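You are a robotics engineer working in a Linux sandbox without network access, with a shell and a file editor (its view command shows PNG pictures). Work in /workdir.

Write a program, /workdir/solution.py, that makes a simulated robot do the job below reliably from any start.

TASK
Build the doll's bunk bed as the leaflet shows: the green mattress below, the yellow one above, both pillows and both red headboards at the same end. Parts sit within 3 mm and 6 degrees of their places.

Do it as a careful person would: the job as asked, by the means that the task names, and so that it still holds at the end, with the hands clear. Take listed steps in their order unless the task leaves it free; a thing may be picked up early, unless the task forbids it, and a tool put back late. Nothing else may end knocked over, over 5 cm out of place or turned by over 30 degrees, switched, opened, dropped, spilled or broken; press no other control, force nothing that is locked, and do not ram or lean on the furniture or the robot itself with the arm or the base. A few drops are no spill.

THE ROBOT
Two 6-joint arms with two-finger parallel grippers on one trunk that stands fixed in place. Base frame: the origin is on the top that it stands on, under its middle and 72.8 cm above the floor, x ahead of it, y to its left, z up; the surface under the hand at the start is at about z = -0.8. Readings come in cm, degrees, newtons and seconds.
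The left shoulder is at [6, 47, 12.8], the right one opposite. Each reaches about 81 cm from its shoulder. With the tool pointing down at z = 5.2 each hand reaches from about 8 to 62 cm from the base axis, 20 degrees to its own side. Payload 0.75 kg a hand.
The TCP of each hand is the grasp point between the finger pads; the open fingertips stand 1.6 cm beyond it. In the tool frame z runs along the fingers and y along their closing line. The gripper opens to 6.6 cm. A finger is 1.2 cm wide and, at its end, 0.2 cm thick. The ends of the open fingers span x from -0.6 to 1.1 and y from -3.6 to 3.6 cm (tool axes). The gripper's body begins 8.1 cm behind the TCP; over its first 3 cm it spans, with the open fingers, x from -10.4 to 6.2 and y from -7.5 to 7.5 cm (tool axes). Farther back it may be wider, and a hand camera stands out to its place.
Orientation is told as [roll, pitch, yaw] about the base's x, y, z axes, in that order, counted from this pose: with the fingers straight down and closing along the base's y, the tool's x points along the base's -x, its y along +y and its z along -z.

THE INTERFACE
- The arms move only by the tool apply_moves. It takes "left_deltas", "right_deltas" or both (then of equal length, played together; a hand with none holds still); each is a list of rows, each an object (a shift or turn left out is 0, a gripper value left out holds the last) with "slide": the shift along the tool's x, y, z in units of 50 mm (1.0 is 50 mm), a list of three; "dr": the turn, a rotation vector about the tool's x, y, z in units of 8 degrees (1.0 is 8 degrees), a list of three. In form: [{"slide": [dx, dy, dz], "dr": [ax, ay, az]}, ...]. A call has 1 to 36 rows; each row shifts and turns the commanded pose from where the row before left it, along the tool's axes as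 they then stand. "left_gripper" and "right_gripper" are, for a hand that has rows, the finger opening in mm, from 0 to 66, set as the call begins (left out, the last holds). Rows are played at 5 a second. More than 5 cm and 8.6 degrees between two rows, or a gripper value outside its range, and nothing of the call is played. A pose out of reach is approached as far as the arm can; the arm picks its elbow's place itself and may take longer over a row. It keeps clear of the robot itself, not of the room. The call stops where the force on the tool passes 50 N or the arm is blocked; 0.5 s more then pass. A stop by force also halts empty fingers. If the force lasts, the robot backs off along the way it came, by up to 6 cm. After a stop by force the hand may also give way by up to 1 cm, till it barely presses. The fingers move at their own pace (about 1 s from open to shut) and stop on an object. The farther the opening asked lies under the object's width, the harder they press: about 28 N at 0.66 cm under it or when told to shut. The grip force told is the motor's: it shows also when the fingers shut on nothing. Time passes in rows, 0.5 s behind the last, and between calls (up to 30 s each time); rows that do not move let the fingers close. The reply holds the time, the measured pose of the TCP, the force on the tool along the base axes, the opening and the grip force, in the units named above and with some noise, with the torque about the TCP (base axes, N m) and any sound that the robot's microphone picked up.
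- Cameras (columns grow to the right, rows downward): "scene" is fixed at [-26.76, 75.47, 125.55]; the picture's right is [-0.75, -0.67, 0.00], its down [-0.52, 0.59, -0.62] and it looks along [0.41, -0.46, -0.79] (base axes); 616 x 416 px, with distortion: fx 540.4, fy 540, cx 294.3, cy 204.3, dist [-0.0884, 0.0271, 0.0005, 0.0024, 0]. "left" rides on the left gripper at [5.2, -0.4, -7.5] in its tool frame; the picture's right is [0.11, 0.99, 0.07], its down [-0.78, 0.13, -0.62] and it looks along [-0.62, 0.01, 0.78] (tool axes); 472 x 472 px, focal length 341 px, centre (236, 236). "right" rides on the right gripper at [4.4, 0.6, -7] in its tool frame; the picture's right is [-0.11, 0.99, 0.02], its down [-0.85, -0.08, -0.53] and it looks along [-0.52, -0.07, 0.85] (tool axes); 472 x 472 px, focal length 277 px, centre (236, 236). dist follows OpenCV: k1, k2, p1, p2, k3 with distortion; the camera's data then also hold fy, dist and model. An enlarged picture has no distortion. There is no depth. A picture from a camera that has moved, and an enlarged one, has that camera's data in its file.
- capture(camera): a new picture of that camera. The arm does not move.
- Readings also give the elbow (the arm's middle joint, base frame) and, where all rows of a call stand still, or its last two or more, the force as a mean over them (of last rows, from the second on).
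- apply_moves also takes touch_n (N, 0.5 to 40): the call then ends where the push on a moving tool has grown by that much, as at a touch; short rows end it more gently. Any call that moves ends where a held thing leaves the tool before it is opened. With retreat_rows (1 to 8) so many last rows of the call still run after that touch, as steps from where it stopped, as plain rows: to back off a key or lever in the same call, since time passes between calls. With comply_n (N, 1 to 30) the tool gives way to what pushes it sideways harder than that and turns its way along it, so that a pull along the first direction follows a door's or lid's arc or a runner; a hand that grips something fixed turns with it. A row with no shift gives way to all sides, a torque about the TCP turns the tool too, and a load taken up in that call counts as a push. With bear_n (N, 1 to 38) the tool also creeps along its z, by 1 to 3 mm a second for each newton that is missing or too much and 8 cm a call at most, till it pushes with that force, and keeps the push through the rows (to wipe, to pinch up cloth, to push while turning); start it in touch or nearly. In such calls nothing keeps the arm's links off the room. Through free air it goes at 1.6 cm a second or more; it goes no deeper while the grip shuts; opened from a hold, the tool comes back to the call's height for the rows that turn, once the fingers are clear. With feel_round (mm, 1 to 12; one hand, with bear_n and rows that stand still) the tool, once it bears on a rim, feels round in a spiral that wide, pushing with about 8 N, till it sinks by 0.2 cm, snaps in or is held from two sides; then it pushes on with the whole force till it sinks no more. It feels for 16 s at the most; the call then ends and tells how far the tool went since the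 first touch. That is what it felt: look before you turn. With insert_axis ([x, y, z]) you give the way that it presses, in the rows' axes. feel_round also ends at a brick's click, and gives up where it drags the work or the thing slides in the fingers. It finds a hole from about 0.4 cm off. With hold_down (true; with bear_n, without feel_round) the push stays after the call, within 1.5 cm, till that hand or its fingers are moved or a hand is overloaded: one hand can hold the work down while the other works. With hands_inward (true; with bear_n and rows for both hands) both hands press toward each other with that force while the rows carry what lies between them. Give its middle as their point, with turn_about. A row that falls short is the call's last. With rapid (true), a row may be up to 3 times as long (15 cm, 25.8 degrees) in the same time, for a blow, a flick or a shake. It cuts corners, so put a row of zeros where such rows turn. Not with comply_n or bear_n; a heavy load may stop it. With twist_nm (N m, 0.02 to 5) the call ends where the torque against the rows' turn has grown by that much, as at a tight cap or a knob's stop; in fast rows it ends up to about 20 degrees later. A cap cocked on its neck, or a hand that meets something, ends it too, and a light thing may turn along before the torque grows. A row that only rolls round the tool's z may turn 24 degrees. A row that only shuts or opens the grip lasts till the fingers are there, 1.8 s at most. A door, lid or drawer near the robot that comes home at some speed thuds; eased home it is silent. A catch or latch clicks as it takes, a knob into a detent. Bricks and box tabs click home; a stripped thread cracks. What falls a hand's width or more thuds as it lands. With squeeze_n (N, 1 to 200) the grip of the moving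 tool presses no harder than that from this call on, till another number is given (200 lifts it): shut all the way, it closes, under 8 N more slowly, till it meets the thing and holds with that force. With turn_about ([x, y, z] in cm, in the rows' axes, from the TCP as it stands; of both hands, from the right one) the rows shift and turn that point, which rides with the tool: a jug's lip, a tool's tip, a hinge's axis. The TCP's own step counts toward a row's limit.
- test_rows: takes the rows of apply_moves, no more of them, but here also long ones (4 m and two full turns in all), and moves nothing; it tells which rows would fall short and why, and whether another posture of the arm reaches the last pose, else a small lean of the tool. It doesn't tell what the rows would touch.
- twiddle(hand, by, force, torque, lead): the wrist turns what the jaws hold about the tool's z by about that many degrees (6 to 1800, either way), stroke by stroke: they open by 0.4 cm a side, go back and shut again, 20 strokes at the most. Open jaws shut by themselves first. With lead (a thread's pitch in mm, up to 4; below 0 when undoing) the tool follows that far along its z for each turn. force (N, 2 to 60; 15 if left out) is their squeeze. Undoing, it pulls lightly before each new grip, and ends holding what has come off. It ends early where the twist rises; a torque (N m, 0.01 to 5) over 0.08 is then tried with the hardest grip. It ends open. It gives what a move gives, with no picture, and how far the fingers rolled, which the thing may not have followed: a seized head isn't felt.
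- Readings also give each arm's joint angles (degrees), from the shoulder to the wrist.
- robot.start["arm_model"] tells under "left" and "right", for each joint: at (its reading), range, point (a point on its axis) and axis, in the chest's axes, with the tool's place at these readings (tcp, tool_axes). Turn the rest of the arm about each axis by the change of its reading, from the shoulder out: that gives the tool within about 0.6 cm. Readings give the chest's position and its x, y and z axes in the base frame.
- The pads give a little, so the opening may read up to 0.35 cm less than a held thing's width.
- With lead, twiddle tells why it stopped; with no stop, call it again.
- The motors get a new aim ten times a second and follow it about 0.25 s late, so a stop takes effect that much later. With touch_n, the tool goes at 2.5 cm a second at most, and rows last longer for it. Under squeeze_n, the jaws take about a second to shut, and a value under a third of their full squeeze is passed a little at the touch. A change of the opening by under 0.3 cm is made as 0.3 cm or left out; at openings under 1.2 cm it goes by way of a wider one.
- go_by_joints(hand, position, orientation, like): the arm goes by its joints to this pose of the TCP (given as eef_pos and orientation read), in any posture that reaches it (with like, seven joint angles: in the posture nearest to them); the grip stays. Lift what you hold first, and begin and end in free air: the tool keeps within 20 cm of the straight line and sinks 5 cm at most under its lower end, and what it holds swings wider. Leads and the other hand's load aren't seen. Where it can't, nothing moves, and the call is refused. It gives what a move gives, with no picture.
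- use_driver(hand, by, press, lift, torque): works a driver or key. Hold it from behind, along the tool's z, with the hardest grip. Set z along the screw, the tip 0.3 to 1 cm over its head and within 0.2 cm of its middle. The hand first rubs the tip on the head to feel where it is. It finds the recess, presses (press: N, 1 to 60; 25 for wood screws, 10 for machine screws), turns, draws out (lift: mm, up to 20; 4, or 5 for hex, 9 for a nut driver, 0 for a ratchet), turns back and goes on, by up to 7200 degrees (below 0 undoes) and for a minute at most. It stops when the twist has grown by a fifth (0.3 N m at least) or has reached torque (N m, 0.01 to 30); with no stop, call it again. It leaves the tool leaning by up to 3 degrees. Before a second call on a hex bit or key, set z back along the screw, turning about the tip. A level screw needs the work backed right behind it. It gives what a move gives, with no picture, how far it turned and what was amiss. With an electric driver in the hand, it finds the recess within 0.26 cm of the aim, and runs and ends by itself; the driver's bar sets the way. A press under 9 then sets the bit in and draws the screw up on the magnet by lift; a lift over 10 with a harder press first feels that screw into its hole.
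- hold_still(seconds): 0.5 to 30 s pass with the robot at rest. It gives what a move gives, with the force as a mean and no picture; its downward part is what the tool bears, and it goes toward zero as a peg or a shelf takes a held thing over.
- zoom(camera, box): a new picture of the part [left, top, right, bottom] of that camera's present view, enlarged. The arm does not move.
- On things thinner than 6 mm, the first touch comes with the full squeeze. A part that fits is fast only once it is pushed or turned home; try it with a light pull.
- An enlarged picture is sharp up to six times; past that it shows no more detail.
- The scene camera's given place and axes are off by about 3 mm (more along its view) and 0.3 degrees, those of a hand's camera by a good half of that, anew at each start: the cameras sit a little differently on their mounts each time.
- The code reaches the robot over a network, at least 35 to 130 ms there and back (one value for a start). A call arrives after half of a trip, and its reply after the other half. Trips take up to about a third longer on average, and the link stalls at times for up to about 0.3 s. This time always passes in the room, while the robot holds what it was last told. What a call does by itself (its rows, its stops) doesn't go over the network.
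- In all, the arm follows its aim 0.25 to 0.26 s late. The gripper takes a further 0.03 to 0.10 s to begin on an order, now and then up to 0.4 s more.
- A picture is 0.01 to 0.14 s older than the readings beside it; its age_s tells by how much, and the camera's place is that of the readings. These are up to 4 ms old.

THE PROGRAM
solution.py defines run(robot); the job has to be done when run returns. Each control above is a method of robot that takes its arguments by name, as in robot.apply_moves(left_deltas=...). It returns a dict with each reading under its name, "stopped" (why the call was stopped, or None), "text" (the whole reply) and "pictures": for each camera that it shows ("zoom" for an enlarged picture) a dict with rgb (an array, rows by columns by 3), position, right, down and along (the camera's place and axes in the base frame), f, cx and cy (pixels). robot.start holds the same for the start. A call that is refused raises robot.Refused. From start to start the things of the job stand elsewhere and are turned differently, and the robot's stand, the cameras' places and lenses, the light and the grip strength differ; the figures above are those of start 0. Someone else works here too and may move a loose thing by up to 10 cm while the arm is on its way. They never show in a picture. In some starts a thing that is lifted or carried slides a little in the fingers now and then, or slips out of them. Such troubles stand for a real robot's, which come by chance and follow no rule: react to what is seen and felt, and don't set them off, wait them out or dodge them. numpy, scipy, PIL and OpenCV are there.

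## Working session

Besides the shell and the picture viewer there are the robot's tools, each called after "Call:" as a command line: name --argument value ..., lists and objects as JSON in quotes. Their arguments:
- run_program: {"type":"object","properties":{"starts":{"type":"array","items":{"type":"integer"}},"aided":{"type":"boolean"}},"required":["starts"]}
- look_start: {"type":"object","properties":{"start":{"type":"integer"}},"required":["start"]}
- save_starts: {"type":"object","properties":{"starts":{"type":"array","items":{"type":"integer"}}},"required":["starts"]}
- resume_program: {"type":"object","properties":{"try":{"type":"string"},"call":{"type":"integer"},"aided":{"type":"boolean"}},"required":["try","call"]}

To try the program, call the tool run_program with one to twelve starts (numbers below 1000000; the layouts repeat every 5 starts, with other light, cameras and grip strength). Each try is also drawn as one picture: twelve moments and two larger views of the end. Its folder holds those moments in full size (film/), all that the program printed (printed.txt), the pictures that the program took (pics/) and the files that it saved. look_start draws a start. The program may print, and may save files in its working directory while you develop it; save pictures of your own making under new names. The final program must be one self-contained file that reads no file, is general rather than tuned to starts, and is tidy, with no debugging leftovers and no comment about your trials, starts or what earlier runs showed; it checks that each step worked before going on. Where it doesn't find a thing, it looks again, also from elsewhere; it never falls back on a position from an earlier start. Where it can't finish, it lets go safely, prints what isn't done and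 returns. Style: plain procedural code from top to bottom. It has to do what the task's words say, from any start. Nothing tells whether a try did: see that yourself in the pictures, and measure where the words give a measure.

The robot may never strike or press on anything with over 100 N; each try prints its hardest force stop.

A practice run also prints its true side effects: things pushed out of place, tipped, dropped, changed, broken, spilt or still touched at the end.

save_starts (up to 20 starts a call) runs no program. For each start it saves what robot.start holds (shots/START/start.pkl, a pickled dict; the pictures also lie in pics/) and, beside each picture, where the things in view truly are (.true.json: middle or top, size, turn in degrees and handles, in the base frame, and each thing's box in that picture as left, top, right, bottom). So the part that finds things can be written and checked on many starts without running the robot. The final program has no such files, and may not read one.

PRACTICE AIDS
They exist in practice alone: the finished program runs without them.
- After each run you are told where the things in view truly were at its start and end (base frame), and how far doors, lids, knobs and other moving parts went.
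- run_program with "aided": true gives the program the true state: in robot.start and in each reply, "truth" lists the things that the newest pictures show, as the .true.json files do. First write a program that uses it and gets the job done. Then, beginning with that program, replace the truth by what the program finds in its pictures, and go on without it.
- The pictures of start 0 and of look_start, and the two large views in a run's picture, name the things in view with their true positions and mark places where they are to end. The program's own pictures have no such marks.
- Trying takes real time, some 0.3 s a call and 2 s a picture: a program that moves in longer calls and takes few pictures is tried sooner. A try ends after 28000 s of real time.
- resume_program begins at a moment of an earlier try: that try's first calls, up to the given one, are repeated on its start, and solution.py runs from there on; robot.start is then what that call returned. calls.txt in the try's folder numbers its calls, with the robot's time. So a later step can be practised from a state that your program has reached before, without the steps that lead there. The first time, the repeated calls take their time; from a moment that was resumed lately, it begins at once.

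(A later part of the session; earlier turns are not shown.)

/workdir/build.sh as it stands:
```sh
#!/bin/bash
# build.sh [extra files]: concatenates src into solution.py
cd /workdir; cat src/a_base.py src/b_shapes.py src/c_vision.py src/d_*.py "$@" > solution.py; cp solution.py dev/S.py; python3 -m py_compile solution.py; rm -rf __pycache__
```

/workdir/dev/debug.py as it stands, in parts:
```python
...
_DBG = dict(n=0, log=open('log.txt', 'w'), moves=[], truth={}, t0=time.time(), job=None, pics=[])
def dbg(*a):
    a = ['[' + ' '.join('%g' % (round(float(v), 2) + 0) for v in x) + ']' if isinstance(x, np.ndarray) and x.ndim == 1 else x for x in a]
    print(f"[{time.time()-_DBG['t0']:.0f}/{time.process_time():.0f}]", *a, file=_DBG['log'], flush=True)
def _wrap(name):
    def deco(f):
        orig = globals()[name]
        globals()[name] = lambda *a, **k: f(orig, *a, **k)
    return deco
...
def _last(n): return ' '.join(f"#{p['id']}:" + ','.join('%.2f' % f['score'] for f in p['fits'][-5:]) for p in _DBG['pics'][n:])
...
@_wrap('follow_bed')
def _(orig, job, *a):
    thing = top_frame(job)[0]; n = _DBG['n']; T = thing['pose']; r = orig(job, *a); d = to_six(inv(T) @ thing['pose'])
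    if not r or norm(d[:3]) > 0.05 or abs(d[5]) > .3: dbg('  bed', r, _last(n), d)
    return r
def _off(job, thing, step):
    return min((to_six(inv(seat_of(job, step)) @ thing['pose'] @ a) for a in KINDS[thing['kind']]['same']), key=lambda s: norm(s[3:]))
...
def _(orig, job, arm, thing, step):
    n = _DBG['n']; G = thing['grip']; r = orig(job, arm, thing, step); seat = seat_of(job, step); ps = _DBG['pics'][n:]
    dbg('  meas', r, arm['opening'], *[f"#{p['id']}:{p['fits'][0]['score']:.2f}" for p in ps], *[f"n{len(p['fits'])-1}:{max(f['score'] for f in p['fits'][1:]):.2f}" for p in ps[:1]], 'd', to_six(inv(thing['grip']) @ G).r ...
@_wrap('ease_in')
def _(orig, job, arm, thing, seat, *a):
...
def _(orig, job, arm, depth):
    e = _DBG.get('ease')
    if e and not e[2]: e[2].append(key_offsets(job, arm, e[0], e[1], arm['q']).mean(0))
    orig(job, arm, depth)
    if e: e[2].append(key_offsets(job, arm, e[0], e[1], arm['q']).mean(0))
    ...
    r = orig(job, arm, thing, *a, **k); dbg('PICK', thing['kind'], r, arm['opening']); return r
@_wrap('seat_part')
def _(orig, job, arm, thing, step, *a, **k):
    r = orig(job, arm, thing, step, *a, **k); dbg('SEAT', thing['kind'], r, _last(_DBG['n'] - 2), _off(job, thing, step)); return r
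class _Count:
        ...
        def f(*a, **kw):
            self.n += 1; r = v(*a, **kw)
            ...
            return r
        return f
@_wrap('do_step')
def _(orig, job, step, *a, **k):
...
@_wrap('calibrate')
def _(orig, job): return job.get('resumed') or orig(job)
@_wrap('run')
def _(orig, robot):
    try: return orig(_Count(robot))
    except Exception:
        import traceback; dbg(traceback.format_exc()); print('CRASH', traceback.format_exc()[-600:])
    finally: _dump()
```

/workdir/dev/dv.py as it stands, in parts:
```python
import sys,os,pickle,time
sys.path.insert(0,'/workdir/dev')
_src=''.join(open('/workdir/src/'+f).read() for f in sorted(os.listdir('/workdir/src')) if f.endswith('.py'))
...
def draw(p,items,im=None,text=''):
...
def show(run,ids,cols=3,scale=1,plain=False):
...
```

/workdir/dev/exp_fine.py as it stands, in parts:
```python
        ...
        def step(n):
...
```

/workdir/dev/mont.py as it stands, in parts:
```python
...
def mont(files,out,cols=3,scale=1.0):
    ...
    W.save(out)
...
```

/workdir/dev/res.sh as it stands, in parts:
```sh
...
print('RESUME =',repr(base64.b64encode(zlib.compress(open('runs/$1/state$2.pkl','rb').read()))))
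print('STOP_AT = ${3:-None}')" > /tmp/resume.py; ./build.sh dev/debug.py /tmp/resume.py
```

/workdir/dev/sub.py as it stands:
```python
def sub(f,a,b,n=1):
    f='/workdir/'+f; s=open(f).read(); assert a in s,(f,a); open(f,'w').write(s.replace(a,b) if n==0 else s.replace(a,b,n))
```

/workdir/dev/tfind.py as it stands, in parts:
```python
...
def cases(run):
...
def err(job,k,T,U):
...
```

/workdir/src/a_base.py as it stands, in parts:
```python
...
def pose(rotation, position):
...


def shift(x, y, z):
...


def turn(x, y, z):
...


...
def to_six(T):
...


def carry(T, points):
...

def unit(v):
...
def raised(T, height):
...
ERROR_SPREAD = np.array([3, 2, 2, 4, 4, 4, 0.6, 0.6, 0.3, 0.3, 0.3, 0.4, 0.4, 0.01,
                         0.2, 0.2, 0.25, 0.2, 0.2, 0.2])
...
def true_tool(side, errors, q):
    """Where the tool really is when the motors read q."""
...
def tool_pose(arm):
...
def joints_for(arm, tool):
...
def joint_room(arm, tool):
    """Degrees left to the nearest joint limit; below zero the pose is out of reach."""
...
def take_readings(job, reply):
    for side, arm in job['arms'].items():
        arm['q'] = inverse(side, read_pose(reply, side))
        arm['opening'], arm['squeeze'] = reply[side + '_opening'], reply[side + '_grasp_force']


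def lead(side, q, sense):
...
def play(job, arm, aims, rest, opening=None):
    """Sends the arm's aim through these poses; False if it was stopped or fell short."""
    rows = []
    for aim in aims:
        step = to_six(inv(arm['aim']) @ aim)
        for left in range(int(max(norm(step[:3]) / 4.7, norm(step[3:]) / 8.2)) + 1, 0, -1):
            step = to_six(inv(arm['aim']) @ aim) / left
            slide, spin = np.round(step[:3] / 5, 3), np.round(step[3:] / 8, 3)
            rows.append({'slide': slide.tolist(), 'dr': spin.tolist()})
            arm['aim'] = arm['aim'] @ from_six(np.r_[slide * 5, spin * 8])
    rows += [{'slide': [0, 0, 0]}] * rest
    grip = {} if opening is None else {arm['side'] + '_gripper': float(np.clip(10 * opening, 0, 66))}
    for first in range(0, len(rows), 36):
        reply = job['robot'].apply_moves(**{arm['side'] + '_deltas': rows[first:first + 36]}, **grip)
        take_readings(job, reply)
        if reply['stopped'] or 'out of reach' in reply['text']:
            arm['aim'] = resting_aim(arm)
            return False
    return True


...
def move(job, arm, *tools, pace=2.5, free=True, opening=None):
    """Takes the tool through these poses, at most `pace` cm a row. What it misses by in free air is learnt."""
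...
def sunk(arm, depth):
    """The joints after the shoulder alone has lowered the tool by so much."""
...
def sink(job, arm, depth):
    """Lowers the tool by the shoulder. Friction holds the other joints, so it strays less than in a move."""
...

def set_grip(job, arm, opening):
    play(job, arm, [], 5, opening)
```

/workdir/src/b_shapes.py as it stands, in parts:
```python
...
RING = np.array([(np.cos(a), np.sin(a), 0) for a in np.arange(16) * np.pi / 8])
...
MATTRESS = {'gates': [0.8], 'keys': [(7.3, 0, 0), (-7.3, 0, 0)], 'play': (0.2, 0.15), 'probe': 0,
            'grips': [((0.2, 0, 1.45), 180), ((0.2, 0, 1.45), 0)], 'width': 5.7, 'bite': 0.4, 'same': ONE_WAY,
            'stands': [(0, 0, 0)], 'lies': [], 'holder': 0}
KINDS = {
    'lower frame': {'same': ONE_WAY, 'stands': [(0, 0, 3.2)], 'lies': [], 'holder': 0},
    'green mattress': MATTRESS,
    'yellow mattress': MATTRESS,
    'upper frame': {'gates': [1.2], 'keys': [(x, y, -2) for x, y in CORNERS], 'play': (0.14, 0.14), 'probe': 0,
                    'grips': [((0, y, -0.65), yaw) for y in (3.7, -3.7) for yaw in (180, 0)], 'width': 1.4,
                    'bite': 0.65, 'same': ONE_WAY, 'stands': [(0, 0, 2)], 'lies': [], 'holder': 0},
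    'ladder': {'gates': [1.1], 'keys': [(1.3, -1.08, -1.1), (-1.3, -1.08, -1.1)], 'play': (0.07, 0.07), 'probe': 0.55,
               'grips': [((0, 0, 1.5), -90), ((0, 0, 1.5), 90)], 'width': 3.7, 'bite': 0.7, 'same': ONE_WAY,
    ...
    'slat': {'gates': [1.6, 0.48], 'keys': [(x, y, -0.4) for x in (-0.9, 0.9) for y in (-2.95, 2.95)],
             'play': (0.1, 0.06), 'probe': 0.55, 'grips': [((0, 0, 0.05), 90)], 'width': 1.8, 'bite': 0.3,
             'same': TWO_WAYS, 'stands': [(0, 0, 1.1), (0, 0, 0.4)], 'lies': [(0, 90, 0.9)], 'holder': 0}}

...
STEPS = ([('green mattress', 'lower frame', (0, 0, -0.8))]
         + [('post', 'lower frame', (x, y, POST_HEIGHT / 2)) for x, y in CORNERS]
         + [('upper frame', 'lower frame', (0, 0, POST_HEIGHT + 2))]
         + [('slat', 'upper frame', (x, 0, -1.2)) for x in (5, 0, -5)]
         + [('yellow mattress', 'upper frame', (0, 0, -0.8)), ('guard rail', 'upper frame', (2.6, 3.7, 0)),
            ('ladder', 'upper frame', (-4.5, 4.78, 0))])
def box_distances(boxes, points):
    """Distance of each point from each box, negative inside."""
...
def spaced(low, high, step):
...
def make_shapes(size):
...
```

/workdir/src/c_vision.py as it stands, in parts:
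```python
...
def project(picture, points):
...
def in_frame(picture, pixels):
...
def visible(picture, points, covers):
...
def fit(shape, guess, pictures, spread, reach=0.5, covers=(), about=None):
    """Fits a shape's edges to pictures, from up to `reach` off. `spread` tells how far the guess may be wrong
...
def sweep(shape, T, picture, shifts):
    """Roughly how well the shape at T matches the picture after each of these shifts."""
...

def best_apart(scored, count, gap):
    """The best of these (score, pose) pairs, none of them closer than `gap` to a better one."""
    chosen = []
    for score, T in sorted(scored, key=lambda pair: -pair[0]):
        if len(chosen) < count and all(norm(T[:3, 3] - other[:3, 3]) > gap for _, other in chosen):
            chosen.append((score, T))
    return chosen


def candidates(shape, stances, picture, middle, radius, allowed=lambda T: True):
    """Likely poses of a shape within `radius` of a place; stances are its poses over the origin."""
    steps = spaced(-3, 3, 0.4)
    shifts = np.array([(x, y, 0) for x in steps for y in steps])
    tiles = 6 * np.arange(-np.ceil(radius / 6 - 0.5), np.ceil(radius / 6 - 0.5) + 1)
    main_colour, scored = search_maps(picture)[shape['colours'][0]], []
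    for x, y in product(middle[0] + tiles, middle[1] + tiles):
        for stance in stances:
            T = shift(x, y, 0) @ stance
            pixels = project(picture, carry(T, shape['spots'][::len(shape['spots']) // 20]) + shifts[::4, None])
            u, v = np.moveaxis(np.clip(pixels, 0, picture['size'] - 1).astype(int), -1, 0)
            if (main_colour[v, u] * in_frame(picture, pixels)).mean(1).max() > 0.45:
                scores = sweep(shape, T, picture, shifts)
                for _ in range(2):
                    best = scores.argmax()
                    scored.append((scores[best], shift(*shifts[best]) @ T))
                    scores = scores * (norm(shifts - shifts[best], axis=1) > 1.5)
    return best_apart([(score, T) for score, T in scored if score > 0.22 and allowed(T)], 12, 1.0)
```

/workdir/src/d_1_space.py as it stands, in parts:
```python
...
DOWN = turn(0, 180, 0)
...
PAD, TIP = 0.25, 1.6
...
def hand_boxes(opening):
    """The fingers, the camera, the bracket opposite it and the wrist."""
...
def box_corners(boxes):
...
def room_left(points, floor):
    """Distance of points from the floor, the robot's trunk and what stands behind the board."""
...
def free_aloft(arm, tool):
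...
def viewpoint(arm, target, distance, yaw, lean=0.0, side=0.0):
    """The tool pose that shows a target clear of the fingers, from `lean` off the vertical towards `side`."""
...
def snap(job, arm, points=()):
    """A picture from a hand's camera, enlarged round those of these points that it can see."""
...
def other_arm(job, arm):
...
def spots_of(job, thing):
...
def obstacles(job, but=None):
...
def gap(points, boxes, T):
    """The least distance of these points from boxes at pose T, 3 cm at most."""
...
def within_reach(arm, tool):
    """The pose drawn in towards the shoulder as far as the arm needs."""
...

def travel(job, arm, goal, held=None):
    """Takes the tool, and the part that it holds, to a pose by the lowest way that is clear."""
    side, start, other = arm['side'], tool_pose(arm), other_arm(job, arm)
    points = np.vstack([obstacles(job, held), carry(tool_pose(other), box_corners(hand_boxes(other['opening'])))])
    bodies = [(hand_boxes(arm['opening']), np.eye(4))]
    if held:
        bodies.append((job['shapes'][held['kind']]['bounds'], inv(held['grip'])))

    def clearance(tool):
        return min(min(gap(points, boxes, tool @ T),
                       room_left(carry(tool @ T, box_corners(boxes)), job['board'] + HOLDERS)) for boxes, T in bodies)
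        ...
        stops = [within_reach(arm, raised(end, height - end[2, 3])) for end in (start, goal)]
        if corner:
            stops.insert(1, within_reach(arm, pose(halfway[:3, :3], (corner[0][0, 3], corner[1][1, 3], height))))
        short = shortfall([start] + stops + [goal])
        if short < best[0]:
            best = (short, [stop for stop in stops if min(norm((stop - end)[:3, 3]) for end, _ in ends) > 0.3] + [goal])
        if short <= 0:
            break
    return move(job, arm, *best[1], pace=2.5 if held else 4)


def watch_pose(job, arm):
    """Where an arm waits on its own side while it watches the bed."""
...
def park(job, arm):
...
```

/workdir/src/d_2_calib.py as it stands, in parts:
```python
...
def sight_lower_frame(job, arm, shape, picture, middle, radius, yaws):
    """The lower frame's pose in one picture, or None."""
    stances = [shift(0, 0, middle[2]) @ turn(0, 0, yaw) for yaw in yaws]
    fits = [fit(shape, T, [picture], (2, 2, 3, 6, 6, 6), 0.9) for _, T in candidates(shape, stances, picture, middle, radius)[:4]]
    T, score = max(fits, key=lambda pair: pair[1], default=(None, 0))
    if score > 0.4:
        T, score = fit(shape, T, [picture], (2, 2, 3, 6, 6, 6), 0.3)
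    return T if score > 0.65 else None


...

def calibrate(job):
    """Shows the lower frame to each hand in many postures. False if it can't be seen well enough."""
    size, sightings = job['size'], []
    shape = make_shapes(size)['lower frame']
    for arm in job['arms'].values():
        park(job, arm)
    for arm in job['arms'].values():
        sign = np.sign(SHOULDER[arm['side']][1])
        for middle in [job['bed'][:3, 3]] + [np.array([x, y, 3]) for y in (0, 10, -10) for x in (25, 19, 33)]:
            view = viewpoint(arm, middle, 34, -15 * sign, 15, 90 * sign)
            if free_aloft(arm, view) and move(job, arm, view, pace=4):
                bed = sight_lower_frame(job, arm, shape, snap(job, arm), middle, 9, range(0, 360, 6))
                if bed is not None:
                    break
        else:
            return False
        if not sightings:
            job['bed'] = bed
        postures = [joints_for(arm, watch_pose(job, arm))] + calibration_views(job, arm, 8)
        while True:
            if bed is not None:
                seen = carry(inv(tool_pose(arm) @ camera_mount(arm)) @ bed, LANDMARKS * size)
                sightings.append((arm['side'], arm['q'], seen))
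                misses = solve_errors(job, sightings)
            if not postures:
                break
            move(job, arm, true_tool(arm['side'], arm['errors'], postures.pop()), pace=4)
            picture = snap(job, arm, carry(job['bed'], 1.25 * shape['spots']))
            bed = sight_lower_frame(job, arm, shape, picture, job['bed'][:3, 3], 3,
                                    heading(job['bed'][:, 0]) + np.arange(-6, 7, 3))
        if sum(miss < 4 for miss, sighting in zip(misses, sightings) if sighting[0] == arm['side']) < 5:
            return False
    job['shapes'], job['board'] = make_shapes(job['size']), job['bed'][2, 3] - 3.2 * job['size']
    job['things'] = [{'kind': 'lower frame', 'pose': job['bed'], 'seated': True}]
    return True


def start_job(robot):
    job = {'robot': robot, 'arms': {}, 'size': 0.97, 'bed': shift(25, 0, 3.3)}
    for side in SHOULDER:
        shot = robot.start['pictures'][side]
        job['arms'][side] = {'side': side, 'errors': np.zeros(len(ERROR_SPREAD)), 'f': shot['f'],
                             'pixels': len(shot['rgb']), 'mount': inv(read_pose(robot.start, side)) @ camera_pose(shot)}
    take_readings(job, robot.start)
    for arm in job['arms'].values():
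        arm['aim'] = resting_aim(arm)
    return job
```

View /workdir/pics/m.png

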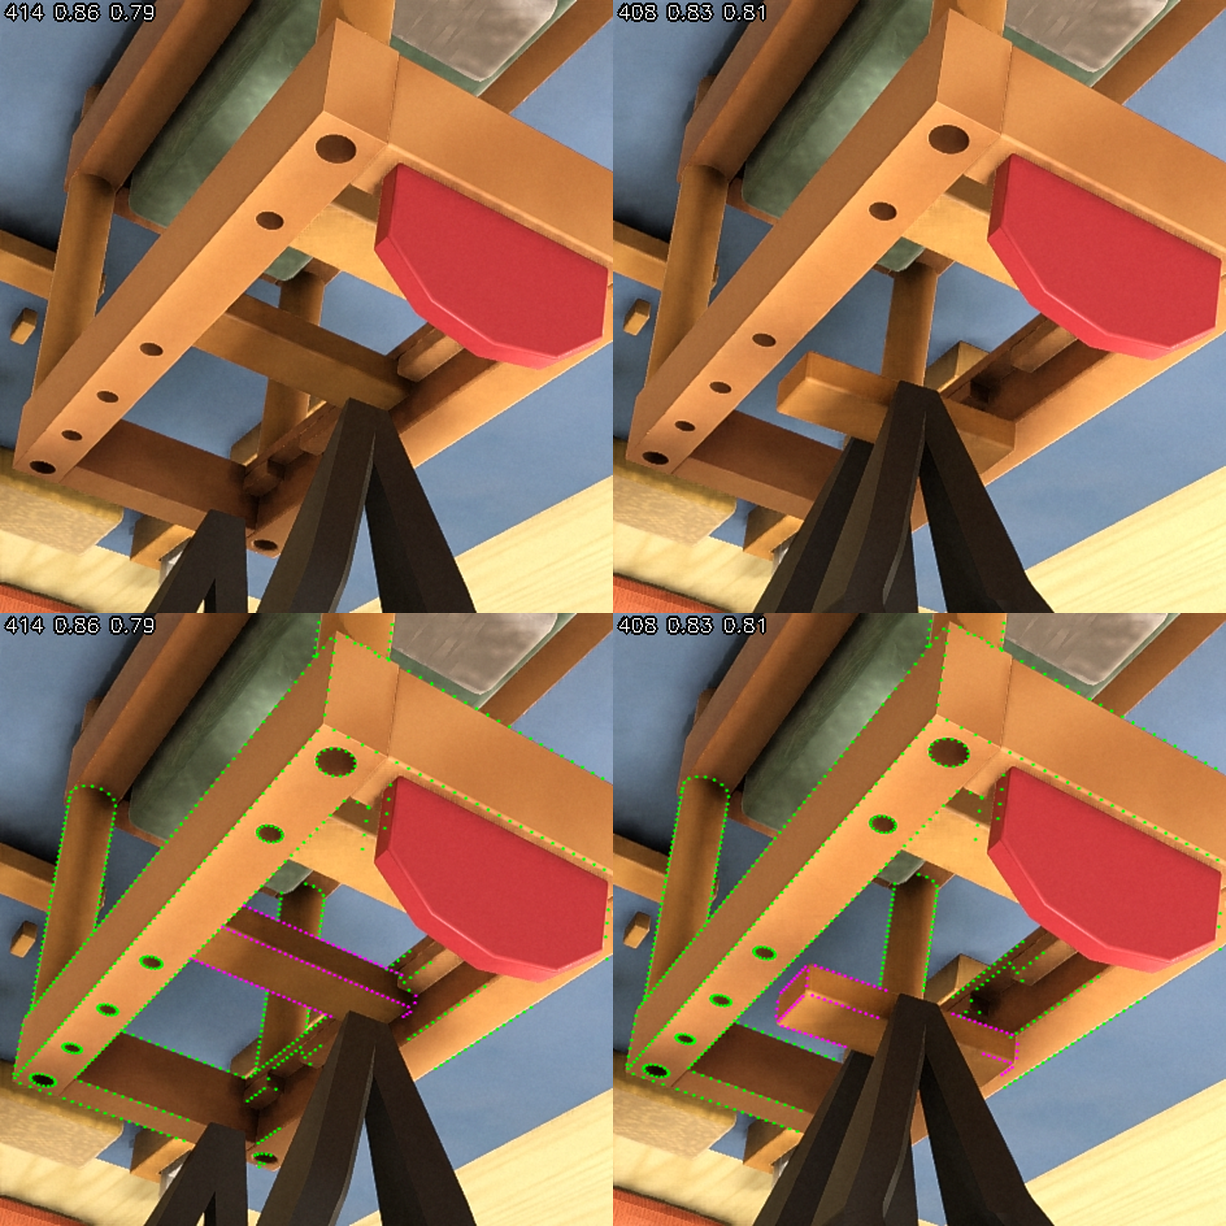

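```bash
cd /workdir && cp -r src /tmp/src_023 && python3 - <<'EOF'
import sys; sys.path.insert(0,'dev')
from sub import sub
# ---- base
sub('src/a_base.py','''        arm['opening'], arm['squeeze'] = reply[side + '_opening'], reply[side + '_grasp_force']
''','''        arm['opening'], arm['squeeze'] = reply[side + '_opening'], reply[side + '_grasp_force']
    job['stop'] = reply.get('stopped') or ''
''')
sub('src/a_base.py','''def set_grip(job, arm, opening):
    play(job, arm, [], 5, opening)
''','''def set_grip(job, arm, opening):
    if not play(job, arm, [], 5, opening):
        play(job, arm, [], 3, opening)
''')
# ---- vision
sub('src/c_vision.py','''def best_apart(scored, count, gap):
    """The best of these (score, pose) pairs, none of them closer than `gap` to a better one."""
    chosen = []
    for score, T in sorted(scored, key=lambda pair: -pair[0]):
        if len(chosen) < count and all(norm(T[:3, 3] - other[:3, 3]) > gap for _, other in chosen):
''','''def apart(T, other, lever):
    """How far two poses are apart; a turn counts as its way at the end of this lever."""
    return norm((T - other)[:3, 3]) + lever * norm((T - other)[:3, :3], axis=0).max()


def best_apart(scored, count, gap, lever):
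    """The best of these (score, pose) pairs, none of them closer than `gap` to a better one."""
    chosen = []
    for score, T in sorted(scored, key=lambda pair: -pair[0]):
        if len(chosen) < count and all(apart(T, other, lever) > gap for _, other in chosen):
''')
s=open('src/c_vision.py').read();a=s.index("    for x, y in product(middle[0] + tiles")
s=s[:a]+'''    for x, y in product(middle[0] + tiles, middle[1] + tiles):
        poses = [shift(x, y, 0) @ stance for stance in stances]
        areas = [cv2.contourArea(cv2.convexHull(np.float32(project(picture, carry(T, shape['spots']))))) for T in poses]
        for T, area in zip(poses, areas):
            pixels = project(picture, carry(T, shape['spots'][::len(shape['spots']) // 20]) + shifts[::4, None])
            u, v = np.moveaxis(np.clip(pixels, 0, picture['size'] - 1).astype(int), -1, 0)
            if (main_colour[v, u] * in_frame(picture, pixels)).mean(1).max() > 0.45:
                # Seen edge-on, a shape also matches a mere piece of the real thing.
                scores = sweep(shape, T, picture, shifts) * (area / max(areas)) ** 0.25
                for _ in range(2):
                    best = scores.argmax()
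                    scored.append((scores[best], shift(*shifts[best]) @ T))
                    scores = scores * (norm(shifts - shifts[best], axis=1) > 1.5)
    return best_apart([(score, T) for score, T in scored if score > 0.22 and allowed(T)], 20, 1.0, 0.8)


def best_fit(shape, guesses, pictures, *settings):
    return max((fit(shape, guess, pictures, *settings) for guess in guesses), key=lambda pair: pair[1])


'''
open('src/c_vision.py','w').write(s)
# ---- space
sub('src/d_1_space.py','''def travel(job, arm, goal, held=None):
    """Takes the tool, and the part that it holds, to a pose by the lowest way that is clear."""
''','''def route(job, arm, goal, held):
    """The stops of the lowest way to a pose that is clear for the tool and the part that it holds."""
''')
sub('src/d_1_space.py','''    return move(job, arm, *best[1], pace=2.5 if held else 4)
''','''    return best[1]


def width_of(job, thing):
    return KINDS[thing['kind']]['width'] * job['size']


def holds(job, arm, thing):
    return arm['squeeze'] > 0.8 and -0.6 < arm['opening'] - width_of(job, thing) < 0.3


def travel(job, arm, goal, held=None):
    """Takes the tool to a pose. A mere twitch of a soft part in the fingers doesn't end the trip."""
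    for _ in range(4):
        if move(job, arm, *route(job, arm, goal, held), pace=2.5 if held else 4):
            return True
        if 'left the tool' not in job['stop'] or held and not holds(job, arm, held):
            break
    return False
''')
# ---- calib
sub('src/d_2_calib.py','''def calibrate(job):
    """Shows the lower frame to each hand in many postures. False if it can't be seen well enough."""
    size, sightings = job['size'], []
    shape = make_shapes(size)['lower frame']
    for arm in job['arms'].values():
        park(job, arm)
    for arm in job['arms'].values():
''','''def calibrate(job, arms):
    """Shows the lower frame to each hand in many postures. False if it can't be seen well enough."""
    size, sightings = 0.97, []
    job['size'], job['bed'], shape = size, shift(25, 0, 3.3), make_shapes(size)['lower frame']
    for arm in arms:
        arm['errors'] = np.zeros(len(ERROR_SPREAD))
        park(job, arm)
    for arm in arms:
''')
sub('src/d_2_calib.py','''                if bed is not None:
                    break
''','''                if bed is not None and (not sightings or apart(bed, job['bed'], 10) < 14):
                    break
''')
sub('src/d_2_calib.py','''        if sum(miss < 4 for miss, sighting in zip(misses, sightings) if sighting[0] == arm['side']) < 5:
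''','''        good = sum(miss < 4 for miss, sighting in zip(misses, sightings) if sighting[0] == arm['side'])
        if good < 6 or np.abs(arm['errors'] / ERROR_SPREAD).max() > 5:
''')
sub('src/d_2_calib.py',"job = {'robot': robot, 'arms': {}, 'size': 0.97, 'bed': shift(25, 0, 3.3)}","job = {'robot': robot, 'arms': {}, 'lost': []}")
sub('src/d_2_calib.py',"picture, middle, radius)[:4]]","picture, middle, radius)[:6]]")
# ---- shapes
sub('src/b_shapes.py',"'stands': [(0, 0, 0)], 'lies': [], 'holder': 0}","'stands': [(0, 0, 0)], 'lies': [(0, 0, 0)], 'holder': 0}")
sub('src/b_shapes.py',"'stands': [(0, 0, 2)], 'lies': [], 'holder': 0}","'stands': [(0, 0, 2)], 'lies': [(0, 0, 2)], 'holder': 0}")
sub('src/b_shapes.py',"'play': (0.14, 0.14), 'probe': 0,","'play': (0.14, 0.14), 'probe': 0.7,")
sub('src/b_shapes.py',"'lies': [(0, 90, 0.9)]","'lies': [(0, 0, 0.4)]")
sub('src/b_shapes.py',"'probe': 0.55","'probe': 0.5",0)
sub('src/b_shapes.py',"'play': (0.1, 0.06)","'play': (0.08, 0.07)")
EOF
cat > src/d_3_find.py <<'EOF'
# ---------------------------------------------------------------- finding the parts

# Places to look at, from the bed; and ways of looking: (yaw, lean, side), mirrored for the right arm.
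BOARD_PLACES = [(-4, -22), (10, -22), (-4, 22), (10, 22)]
MORE_PLACES = [(x, y * sign) for sign in (-1, 1) for x in (10, -5) for y in (33, 10)]
LOOKS = [(0, 12, 180), (-35, 22, 110), (-20, 20, 20), (0, 12, 90)]


def stances(job, kind, floors):
    """The poses over the origin in which a part may be met: as laid out, or fallen on one of these floors."""
    shape, poses = job['shapes'][kind], []
    ways = [*product([job['board']], KINDS[kind]['stands']), *product(floors, KINDS[kind]['lies'])]
    for floor, (about_x, about_y, height) in dict.fromkeys(ways):
        stance = shift(0, 0, floor + height * job['size']) @ turn(about_x, about_y, 0)
        stance = shift(*-carry(stance, shape['middle'])[:2], 0) @ stance
        reach = norm(carry(stance, shape['spots'])[:, :2], axis=1).max()
        period = 360 if len(KINDS[kind]['same']) == 1 else 180
        poses += [turn(0, 0, yaw) @ stance for yaw in (spaced(0, period, 45 / reach) if reach > 1 else [0])]
    return poses


def covers_for(job, thing):
    """What may hide a thing: the other things near it, and its holder if it stands on the board."""
    covers = [(job['shapes'][other['kind']], other['pose']) for other in job['things']
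              if other is not thing and norm((other['pose'] - thing['pose'])[:2, 3]) < 20]
    depth = KINDS[thing['kind']]['holder'] * job['size']
    if depth and abs(thing['pose'][2, 2]) > 0.9:
        covers.append(({'boxes': np.array([(-99, 99, -99, 99, -1, depth, 0)]), 'rods': ()}, shift(0, 0, job['board'])))
    return covers


def unexplained(job, thing, picture):
    """Whether most of a supposed thing is in view, and not just a piece of a known one."""
    spots, eye = spots_of(job, thing), picture['camera'][:3, 3]
    known = [(job['shapes'][other['kind']], other['pose']) for other in job['things']
             if job['shapes'][thing['kind']]['colours'][0] == job['shapes'][other['kind']]['colours'][0]]
    return visible(picture, spots + 12 * unit(spots - eye), known).mean() > 0.65


def fit_loose(job, thing, guesses, picture, may_tilt):
    """Fits a loose thing as it should rest and, if that won't do, also tilted or propped up."""
    shape, covers = job['shapes'][thing['kind']], covers_for(job, thing)
    T, score = best_fit(shape, guesses, [picture], (0.8, 0.8, 0.15, 2, 2, 8), 0.5, covers)
    if may_tilt and score < 0.75:
        middle = carry(T, shape['middle'])
        nearer = unit(picture['camera'][:3, 3] - middle)
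        tilted = [shift(*middle + rise * nearer) @ turn(*tilt) @ shift(*-middle) @ T
                  for rise in (0, 1) for tilt in [(0, 0, 0), *20 * RING[::2]]]
        propped, better = best_fit(shape, tilted, [picture], (1, 1, 1.5, 15, 15, 10), 0.7, covers)
        if better > score + 0.08 and carry(propped, shape['spots'])[:, 2].min() > job['board'] - 0.6:
            return propped, better
    return T, score


def spot(job, arm, kind, picture, middle, floors):
    """Adds the missing things of a kind that the picture shows near a place and a closer look confirms."""
    shape, rough = job['shapes'][kind], []
    for _, guess in candidates(shape, stances(job, kind, floors), picture, middle, 15,
                               lambda T: unexplained(job, {'kind': kind, 'pose': T}, picture)):
        covers = covers_for(job, {'kind': kind, 'pose': guess})
        rough.append(fit(shape, guess, [picture], (1, 1, 0.1, 1, 1, 10), 0.6, covers)[::-1])
    for score, guess in best_apart(rough, missing(job, kind) + 3, 2.5, 0):
        thing = {'kind': kind, 'pose': guess, 'seated': False}
        if missing(job, kind) and score > 0.4 and unexplained(job, thing, picture):
            rivals = best_apart([pair for pair in rough if apart(pair[1], guess, 0) <= 2.5], 4, 0.6, 0.8)
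            guesses = [shift(*step) @ T for _, T in rivals for step in [(0, 0, 0), *0.3 * RING[::4]]]
            close = snap(job, arm, np.vstack([carry(T, shape['spots']) for T in guesses]))
            thing['pose'], score = fit_loose(job, thing, guesses, close, bool(floors))
            if score > 0.7 and unexplained(job, thing, picture):
                job['things'].append(thing)


def missing(job, kind):
    return sum(step[0] == kind for step in STEPS) - sum(thing['kind'] == kind for thing in job['things'])


def forget(job, thing):
    job['things'] = [other for other in job['things'] if other is not thing]
    job['lost'] = [tuple((thing['pose'] - job['bed'])[:2, 3])]


def stand_by(job, arm):
    goal = watch_pose(job, arm)
    return apart(tool_pose(arm), goal, 0) < 2 or travel(job, arm, goal)


def floors_near(job, middle):
    """The heights of what a part may have fallen on near a place."""
    tops = [thing['pose'][2, 3] + (1.9 if soft(thing) else 0) for thing in job['things']
            if (soft(thing) or 'frame' in thing['kind']) and norm(thing['pose'][:2, 3] - middle[:2]) < 12]
    return [job['board']] + tops


def survey(job, kinds, places, looks, fallen):
    """Looks at these places in these ways, till no part of these kinds is missing."""
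    for first, (x, y) in product(looks, places):
        if not any(missing(job, kind) for kind in kinds):
            return
        middle = np.array([job['bed'][0, 3] + x, job['bed'][1, 3] + y, job['board'] + 2])
        arm, sign = (job['arms']['left'], 1) if y > 0 else (job['arms']['right'], -1)
        views = [viewpoint(arm, middle, distance, yaw * sign, lean, side * sign)
                 for yaw, lean, side in LOOKS[first:] + LOOKS for distance in (36, 32)]
        views = [view for view in views if free_aloft(arm, view)]
        if views and stand_by(job, other_arm(job, arm)) and travel(job, arm, views[0]):
            open_wide(job, arm)
            picture = snap(job, arm)
            for kind in kinds:
                if missing(job, kind):
                    spot(job, arm, kind, picture, middle, floors_near(job, middle) if fallen else [])


def search(job, kind):
    """Looks for missing parts of a kind: first where one was lost, then ever more widely."""
    survey(job, [kind], job['lost'], (0, 1), True)
    survey(job, [kind], BOARD_PLACES + MORE_PLACES, (0,), True)
    survey(job, [kind], job['lost'] + BOARD_PLACES, (2, 1), True)


EOF
cat > src/d_4_work.py <<'EOF'
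# ---------------------------------------------------------------- picking up

APPROACH = 3.5


def frame_of(job, kind):
    return next(thing for thing in job['things'] if thing['kind'] == kind)


def seat_of(job, step):
    return frame_of(job, step[1])['pose'] @ shift(*np.multiply(step[2], job['size']))


def soft(thing):
    return KINDS[thing['kind']] is MATTRESS


def awkwardness(job, arm, tool, opening, points):
    """How near a tool pose is to the arm's limits and to other things; infinite if it won't do."""
    joints = min(joint_room(arm, tool), joint_room(arm, raised(tool, APPROACH))) if tool[2, 2] < -0.3 else 0
    if joints < 1:
        return np.inf
    boxes = hand_boxes(opening)
    tips, rest = boxes[boxes[:, 5] > -2], boxes[boxes[:, 5] <= -2]
    at_tips = min(gap(points, tips, tool), room_left(carry(tool, box_corners(tips)), job['board'] - 0.3))
    at_rest = min(gap(points, rest, tool), room_left(carry(tool, box_corners(rest)), job['board']))
    if at_tips < -0.3 or at_rest < 0:
        return np.inf
    return max(0, 1 - joints / 12) + 2 * max(0, 0.5 - at_tips) + max(0, 1.5 - at_rest)


def off_the_ground(job, thing, tool):
    """The tool drawn back till its tips are clear of what the thing rests on."""
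    half = width_of(job, thing) / 2 + 0.5
    tips = carry(tool, list(product((PAD - 0.6, PAD + 0.6), (-half, half), [TIP])))
    too_low = max(spots_of(job, thing)[:, 2].min(), job['board']) + 0.05 - tips[:, 2].min()
    return tool @ shift(0, 0, max(too_low, 0) / min(tool[2, 2], -0.3))


def plan_grip(job, thing, seat):
    """The easiest way to hold a thing both where it is and in its seat:
    (cost, arm, its turn as it lies, tool pose in the part, its turn in the seat)."""
    def to_take(tool):
        shallow = off_the_ground(job, thing, tool)
        lost = apart(tool, shallow, 0)
        return lost + awkwardness(job, arm, shallow, min(width + 1.6, 6.6), points) if lost < kind['bite'] + 0.3 else np.inf

    def to_seat(tool):
        return awkwardness(job, arm, tool, width + 0.5, points)

    def options(T, effort):
        tools = [(same, T @ same @ grip) for same in kind['same']]
        rated = [(effort(tool), same, tool) for same, tool in tools if tool[2, 2] < -0.3]
        return [(cost, same, joints_for(arm, tool)) for cost, same, tool in rated if cost < np.inf]

    kind, points, width, plans = KINDS[thing['kind']], obstacles(job, thing), width_of(job, thing), []
    for arm, (point, yaw), lean in product(job['arms'].values(), kind['grips'], range(-65, 66, 5)):
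        grip = (shift(*np.multiply(point, job['size'])) @ turn(0, 0, yaw) @ DOWN @ turn(0, lean, 0)
                @ shift(-PAD, 0, kind['bite'] - TIP))
        cost, takes = abs(lean + 5) / 25 + max(0, lean - 5, -25 - lean) / 10, options(thing['pose'], to_take)
        for take, put in product(takes, takes and options(seat, to_seat)):
            twist = abs(take[2][5] - put[2][5]) + abs(take[2][3]) + abs(put[2][3]) + abs(put[2][5]) / 4
            plans.append((cost + take[0] + put[0] + twist / 200, arm, take[1], grip, put[1]))
    return min(plans, key=lambda plan: plan[0], default=None)


def look_closely(job, arm, thing):
    """Updates a loose thing's pose from the hand's camera, or forgets it. True if it is about where it was."""
    before = thing['pose']
    T, score = fit_loose(job, thing, [before], snap(job, arm, spots_of(job, thing)), True)
    if score < 0.6:
        forget(job, thing)
        return False
    thing['pose'] = T
    return apart(T, before, 5) < 1.3


def open_wide(job, arm):
    """Opens the fingers as far as there is room, so that they hide little from the camera."""
    for opening in (6.6, 5.5, 4.5, 3.5):
        if opening > arm['opening'] + 0.4 and gap(obstacles(job), hand_boxes(opening), tool_pose(arm)) > 0.5:
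            set_grip(job, arm, opening)


def let_go(job, arm, opening):
    set_grip(job, arm, opening)
    if arm['opening'] < min(opening, 6.6) - 0.2:
        set_grip(job, arm, arm['opening'] - 0.05)
    move(job, arm, within_reach(arm, tool_pose(arm) @ shift(0, 0, -APPROACH)), pace=1.2, free=False)
    open_wide(job, arm)


def pick_up(job, arm, thing, grip):
    """True once the thing hangs in the fingers."""
    width = width_of(job, thing)
    if not travel(job, arm, thing['pose'] @ grip @ shift(0, 0, -APPROACH)):
        return False
    open_wide(job, arm)
    if not look_closely(job, arm, thing):
        return False
    goal = off_the_ground(job, thing, thing['pose'] @ grip)
    for allowed in (0.2, 0.25, 0.3, 0.4):
        move(job, arm, goal @ shift(0, 0, -2.5), opening=width + 1.6)
        move(job, arm, goal, pace=0.8, free=False)
        if apart(tool_pose(arm), goal, 0) < allowed:
            set_grip(job, arm, width - 0.25 if soft(thing) else 0)
            break
    if not holds(job, arm, thing):
        let_go(job, arm, width + 1.6)
        return False
    thing['grip'], thing['origin'] = inv(thing['pose']) @ tool_pose(arm), thing['pose']
    up = thing['pose'][:3, 2] if thing['pose'][2, 2] > 0.99 else np.array([0, 0, 1])
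    move(job, arm, shift(*APPROACH * up) @ tool_pose(arm), pace=0.8)
    return holds(job, arm, thing)


def put_back(job, arm, thing):
    """Returns the held thing to where it was taken from."""
    thing['pose'] = thing['origin']
    if travel(job, arm, raised(thing['pose'] @ thing['grip'], APPROACH), thing):
        move(job, arm, thing['pose'] @ thing['grip'], pace=0.6, free=False)
    let_go(job, arm, width_of(job, thing) + 0.7)


# ---------------------------------------------------------------- watching the bed


def built(job):
    return [thing for thing in job['things'] if thing['seated']]


def bed_spots(job):
    return np.vstack([spots_of(job, thing) for thing in built(job)])


def top_frame(job):
    """The highest frame of the bed so far, and its shape with the posts that stand."""
    frame = max((thing for thing in built(job) if 'frame' in thing['kind']), key=lambda thing: thing['pose'][2, 3])
    rods = [rod + (inv(frame['pose']) @ post['pose'])[[0, 1, 3, 2, 2], [3, 3, 0, 3, 3]]
            for post in built(job) if post['kind'] == 'post' for rod in job['shapes']['post']['rods']]
    return frame, dict(job['shapes'][frame['kind']], rods=np.reshape(rods, (-1, 5)))


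def follow_bed(job, arm, closer=()):
    """Looks at the whole bed and takes over any shift of it; False if it isn't to be seen."""
    frame, shape = top_frame(job)
    T, score = fit(shape, frame['pose'], [snap(job, arm, bed_spots(job)), *closer], (0.3, 0.3, 0.01, 0.02, 0.02, 1), 0.5,
                   covers_for(job, frame))
    if score < 0.5:
        picture, upright = snap(job, arm), shift(*-frame['pose'][:2, 3], 0) @ frame['pose']
        guesses = candidates(shape, [turn(0, 0, yaw) @ upright for yaw in range(-60, 61, 4)], picture, T[:3, 3], 12)
        T, score = best_fit(shape, [T] + [guess for _, guess in guesses], [picture], (1, 1, 0.01, 0.02, 0.02, 5), 0.7)
    if score >= 0.5:
        change = T @ inv(frame['pose'])
        job['bed'] = change @ job['bed']
        for thing in built(job):
            thing['pose'] = change @ thing['pose']
    return score >= 0.5


def two_views(job, arm, thing, step):
    """Pictures of a part and its seat from both hands, made to agree by the frame that both show."""
    (frame, shape), own, seat, around = top_frame(job), job['shapes'][thing['kind']], seat_of(job, step), bed_spots(job)
    around = around[box_distances(own['bounds'], carry(inv(seat), around)).min(1) < 4]
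    near, far = (snap(job, each, np.vstack([spots_of(job, thing), carry(seat, own['spots']), around]))
                 for each in (arm, other_arm(job, arm)))
    follow_bed(job, other_arm(job, arm), [far])
    guesses = [shift(*arm['bias']) @ frame['pose'] @ shift(x, 0, 0) for x in (0, -0.15, 0.15)]
    pictures, covers = [near, snap(job, arm, bed_spots(job))], covers_for(job, frame)
    fits = [fit(shape, guess, pictures, (0.1, 0.1, 0.05, 0.1, 0.1, 0.3), 0.3, covers, seat) for guess in guesses]
    T, _ = max([(guesses[0], 0.45), (fits[0][0], fits[0][1] + 0.03)] + fits, key=lambda pair: pair[1])
    change = frame['pose'] @ inv(T)
    arm['bias'] = (inv(change) @ seat - seat)[:3, 3]
    near['camera'] = change @ near['camera']
    near['covers'] = [(fingers, change @ tool) for fingers, tool in near['covers']]
    return [near, far]


# ---------------------------------------------------------------- seating


def measure_grip(job, arm, thing, step):
    """Sees how the part sits in the fingers; False if it isn't in them."""
    thing['pose'] = tool_pose(arm) @ inv(thing['grip'])
    if not holds(job, arm, thing):
        return False
    pictures, tool = two_views(job, arm, thing, step), tool_pose(arm)
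    shape, covers = job['shapes'][thing['kind']], covers_for(job, thing)
    T, score = fit(shape, thing['pose'], pictures, (0.3, 0.15, 0.3, 1.5, 4, 1.5), 0.35, covers, tool)
    if score < 0.7:
        slides = [tool @ shift(x, 0, z) @ turn(0, swing, 0) @ inv(thing['grip'])
                  for x, z, swing in product((-0.6, 0, 0.6), (-0.5, 0, 0.6), (-16, -8, 0, 8, 16))]
        T, score = best_fit(shape, [T] + slides, pictures, (0.5, 0.15, 0.5, 1.5, 8, 1.5), 0.5, covers, tool)
    if score > 0.5:
        thing['pose'], thing['grip'] = T, inv(T) @ tool
        if soft(thing):
            thing['grip'][2, 3] = max(thing['grip'][2, 3], TIP + 1.3)
    return True


def key_offsets(job, thing, seat, T):
    """Where the keys of a part at pose T are from their seated places."""
    keys = np.multiply(KINDS[thing['kind']]['keys'], job['size'])
    return carry(inv(seat) @ T, keys) - keys


def ease_in(job, arm, thing, seat):
    """Lines the held part up just over its seat and feels its way in; False if it got stuck."""
    def offsets(q):
        return key_offsets(job, thing, seat, true_tool(arm['side'], arm['errors'], q) @ inv(thing['grip']))

    def height():
        return offsets(arm['q'])[:, 2].mean()

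    kind = KINDS[thing['kind']]
    gates, seated = np.multiply(kind['gates'], job['size']), seat @ thing['grip']
    for allowed in np.arange(0.6, 1.7, 0.1):
        move(job, arm, raised(seated, gates[0] + 2.2), raised(seated, gates[0] + 0.35), pace=1)
        aside = offsets(sunk(arm, height() - gates[0]))[:, :2]
        if not holds(job, arm, thing):
            return False
        if norm(aside / kind['play'], axis=1).max() < allowed:
            break
    for gate in gates:
        for _ in range(2):
            sink(job, arm, max(height() - gate, 0) + (kind['probe'] or 0.5))
            if not kind['probe'] or height() < gate - 0.25:
                break
        else:
            return False
    move(job, arm, raised(seated, -0.25), pace=0.35, free=False)
    return True


def seat_part(job, arm, thing, step, same):
    """Carries the held part to its seat and lowers it in. True once it is in, still held."""
    def over_seat(height):
        return raised(seat_of(job, step) @ same, gates[0] + height) @ thing['grip']

    gates = KINDS[thing['kind']]['gates']
    follow_bed(job, other_arm(job, arm))
    if not travel(job, arm, over_seat(2.5), thing) or not measure_grip(job, arm, thing, step):
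        return False
    for attempt in range(30):
        move(job, arm, over_seat(2.5), over_seat(0.7), pace=1)
        if not measure_grip(job, arm, thing, step):
            return False
        dither = min(0.02 * attempt, 0.14) * turn(0, 0, 137 * attempt)[:3, 0] * (1, 0.5, 0)
        if ease_in(job, arm, thing, seat_of(job, step) @ shift(*dither) @ same) and measure_grip(job, arm, thing, step):
            highest = key_offsets(job, thing, seat_of(job, step) @ same, thing['pose'])[:, 2].max()
            if highest < (0.7 if soft(thing) else 0.5 * gates[-1]):
                return True
        move(job, arm, raised(tool_pose(arm), 1.5), pace=1, free=False)
    return False


def sits_right(job, arm, thing, step, same):
    """Whether a part that was let go is in its seat. One that isn't to be seen is forgotten."""
    shape = job['shapes'][thing['kind']]
    pictures = two_views(job, arm, thing, step)
    seat = seat_of(job, step) @ same
    T, score = best_fit(shape, [thing['pose'], seat], pictures, (0.3, 0.3, 0.3, 2, 2, 2), 0.5, covers_for(job, thing))
    if score < 0.5:
        forget(job, thing)
        return False
    thing['pose'] = T
    offsets = key_offsets(job, thing, seat, T)
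    return norm(offsets.mean(0)[:2]) < 0.3 and offsets[:, 2].max() < 0.22


def try_step(job, step):
    """One go at a step of the leaflet."""
    def loose():
        return [thing for thing in job['things'] if thing['kind'] == step[0] and not thing['seated']]

    search(job, step[0])
    plans = [(plan, thing) for thing in loose() if (plan := plan_grip(job, thing, seat_of(job, step)))]
    if not plans:
        for thing in loose():
            forget(job, thing)
        return
    (_, arm, lying, grip, same), thing = min(plans, key=lambda pair: pair[0][0] - 9 * ('grip' in pair[1]))
    thing['pose'] = thing['pose'] @ lying
    if not stand_by(job, other_arm(job, arm)) or not pick_up(job, arm, thing, grip):
        return
    if seat_part(job, arm, thing, step, same):
        let_go(job, arm, width_of(job, thing) + 0.7)
        if sits_right(job, arm, thing, step, same):
            thing['seated'], thing['pose'] = step, seat_of(job, step)
    elif holds(job, arm, thing):
        put_back(job, arm, thing)
    else:
        thing['pose'] = tool_pose(arm) @ inv(thing['grip'])
        forget(job, thing)
        let_go(job, arm, arm['opening'] + 0.7)


def steps_left(job):
    return [step for step in STEPS if not any(thing['seated'] == step for thing in job['things'])]


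def run(robot):
    job = start_job(robot)
    arms = list(job['arms'].values())
    if not any(calibrate(job, order) for order in (arms, arms[::-1], arms)):
        print('Not done: the lower frame was not found, so nothing was built.')
        return
    survey(job, [kind for kind in KINDS if kind != 'lower frame'], BOARD_PLACES, (0, 1), False)
    tried = []
    while steps_left(job) and tried.count(steps_left(job)[0]) < 8:
        tried.append(steps_left(job)[0])
        try_step(job, tried[-1])
    for arm in arms:
        stand_by(job, arm)
    if steps_left(job):
        print('Not done:', ', '.join(step[0] for step in steps_left(job)))
EOF
python3 - <<'EOF'
import sys; sys.path.insert(0,'/workdir/dev')
from sub import sub
sub('dev/debug.py',"""@_wrap('seat_part')
def _(orig, job, arm, thing, step, *a, **k):
    r = orig(job, arm, thing, step, *a, **k); dbg('SEAT', thing['kind'], r, _last(_DBG['n'] - 2), _off(job, thing, step)); return r""","""@_wrap('sits_right')
def _(orig, job, arm, thing, step, *a, **k):
    n = _DBG['n']; r = orig(job, arm, thing, step, *a, **k); dbg('SEAT', thing['kind'], r, _last(n).split()[0], _off(job, thing, step)); return r
@_wrap('forget')
def _(orig, job, thing): dbg('FORGET', thing['kind'], thing['pose'][:3, 3]); return orig(job, thing)
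@_wrap('put_back')
def _(orig, job, arm, thing): dbg('PUTBACK', thing['kind']); return orig(job, arm, thing)""")
sub('dev/debug.py',"@_wrap('do_step')","@_wrap('try_step')")
sub('dev/debug.py',"""def _(orig, job): return job.get('resumed') or orig(job)""","""def _(orig, job, *a):
    r = job.get('resumed') or orig(job, *a)
    dbg('calibrated' if r else 'CALFAIL', *[np.abs(arm['errors'] / ERROR_SPREAD).max().round(1) for arm in job['arms'].values()]); return r""")
s=open('/workdir/dev/debug.py').read();a=s.index("    dbg('  meas'");b=s.index("@_wrap('ease_in')")
s=s[:a]+"""    if not ps: dbg('  meas False'); return r
    sc = max(f['score'] for f in ps[0]['fits'][3:])
    dbg('  meas', sc > .5, arm['opening'], f"#{ps[0]['id']}:{max(f['score'] for f in ps[0]['fits'][:3]):.2f},{ps[1]['fits'][0]['score']:.2f} n{len(ps[0]['fits'])-3}:{sc:.2f}", 'd', to_six(inv(thing['grip']) @ G).round(1), 'off', _off(job, thing, step), 'reg', seat[:3, :3].T @ arm['bias']); return r
"""+s[b:]
s=s.replace("return False\n    return orig(job, step","raise SystemExit\n    return orig(job, step").replace("    except Exception:","    except SystemExit: pass\n    except Exception:")
open('/workdir/dev/debug.py','w').write(s)
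sub('src/d_2_calib.py',"'errors': np.zeros(len(ERROR_SPREAD)), 'f'","'bias': np.zeros(3), 'f'")
EOF
./build.sh dev/debug.py; cd dev; python3 tfind.py ladder 023_start3 023_start6 016_start1 016_start2
```

```text
Traceback (most recent call last):
  File "/workdir/dev/tfind.py", line 28, in <module>
    t=time.time();C=candidates(sh,stances(job,k,False),p,U[:3,3]+(2,1,0),15);t1=time.time()-t
                                  ~~~~~~~^^^^^^^^^^^^^
  File "/tmp/S_clean.py", line 889, in stances
    ways = [*product([job['board']], KINDS[kind]['stands']), *product(floors, KINDS[kind]['lies'])]
                                                              ~~~~~~~^^^^^^^^^^^^^^^^^^^^^^^^^^^^^
TypeError: 'bool' object is not iterable
```

```bash
cd /workdir && sed -i 's/stances(job,k,False)/stances(job,k,[])/' dev/tfind.py && python3 - <<'EOF'
import sys; sys.path.insert(0,'/workdir/dev')
from sub import sub
sub('dev/debug.py',"key_offsets(job, arm, e[0], e[1], arm['q'])","key_offsets(job, e[0], e[1], tool_pose(arm) @ inv(e[0]['grip']))",0)
EOF
./build.sh dev/debug.py; cd dev; python3 tfind.py ladder 023_start3 023_start6 016_start1 016_start2
```

```text
start3 ladd 21 2.7s 65/50 63/50 63/47 62/38 60/70 60/39 60/41 *57/75 55/67
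start3 ladd 30 2.5s *47/80 38/47 34/53 32/37 31/35 29/45 29/32 28/39 28/30
start6 ladd 21 1.6s 54/50 52/55 *52/71 50/51 50/28 49/30 49/41 48/52 47/34
start6 ladd 31 1.1s *37/66 35/33 30/29 30/26 30/37 29/39 27/27 27/31 26/25
start6 ladd 53 1.0s *65/74 50/66 44/54 35/45 34/46 31/25 31/42 30/37 28/29
start6 ladd 55 1.0s 49/58 47/48 41/40 41/56 40/29 40/53 40/35 36/26 36/28
start6 ladd 58 0.8s 57/42 56/40 55/55 55/60 55/52 54/49 53/64 52/53 51/39
start1 ladd 21 2.5s *56/67 52/51 43/48 42/45 41/51 40/64 37/0 36/67 35/0
start1 ladd 29 2.6s *48/72 34/47 32/36 32/24 31/39 29/46 29/38 28/24 28/19
start2 ladd 21 2.2s *59/77 56/27 54/24 54/50 53/62 52/31 51/34 50/32 50/20
start2 ladd 30 1.3s *42/71 37/39 36/33 35/28 35/36 33/38 33/51 32/20 32/46
start2 ladd 50 1.6s *58/63 47/56 41/56 39/38 33/38 29/32 28/8 28/6 25/40
```

```bash
cd /workdir/dev && cat > a.py <<'EOF'
from tfind import *
ims=[]
for run,pid in(('023_start3',21),('016_start1',21),('023_start6',55)):
    job,tr,pics=cases(run);k='ladder';sh=job['shapes'][k];p=[p for p in pics if p['id']==pid][0];U=tr[k][0]
    C=candidates(sh,stances(job,k,[]),p,U[:3,3]+(2,1,0),15)
    R=sorted([fit(sh,g,[p],(1,1,.1,1,1,10),.6,covers_for(job,{'kind':k,'pose':g})) for _,g in C],key=lambda r:-r[1])
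    ims.append(draw(p,[(sh,T) for T,s in R[:6] if err(job,k,T,U)>.6][:3]))
mont(ims,'/workdir/pics/m.png',3,1)
EOF
python3 a.py
```

```text
(no output)
```

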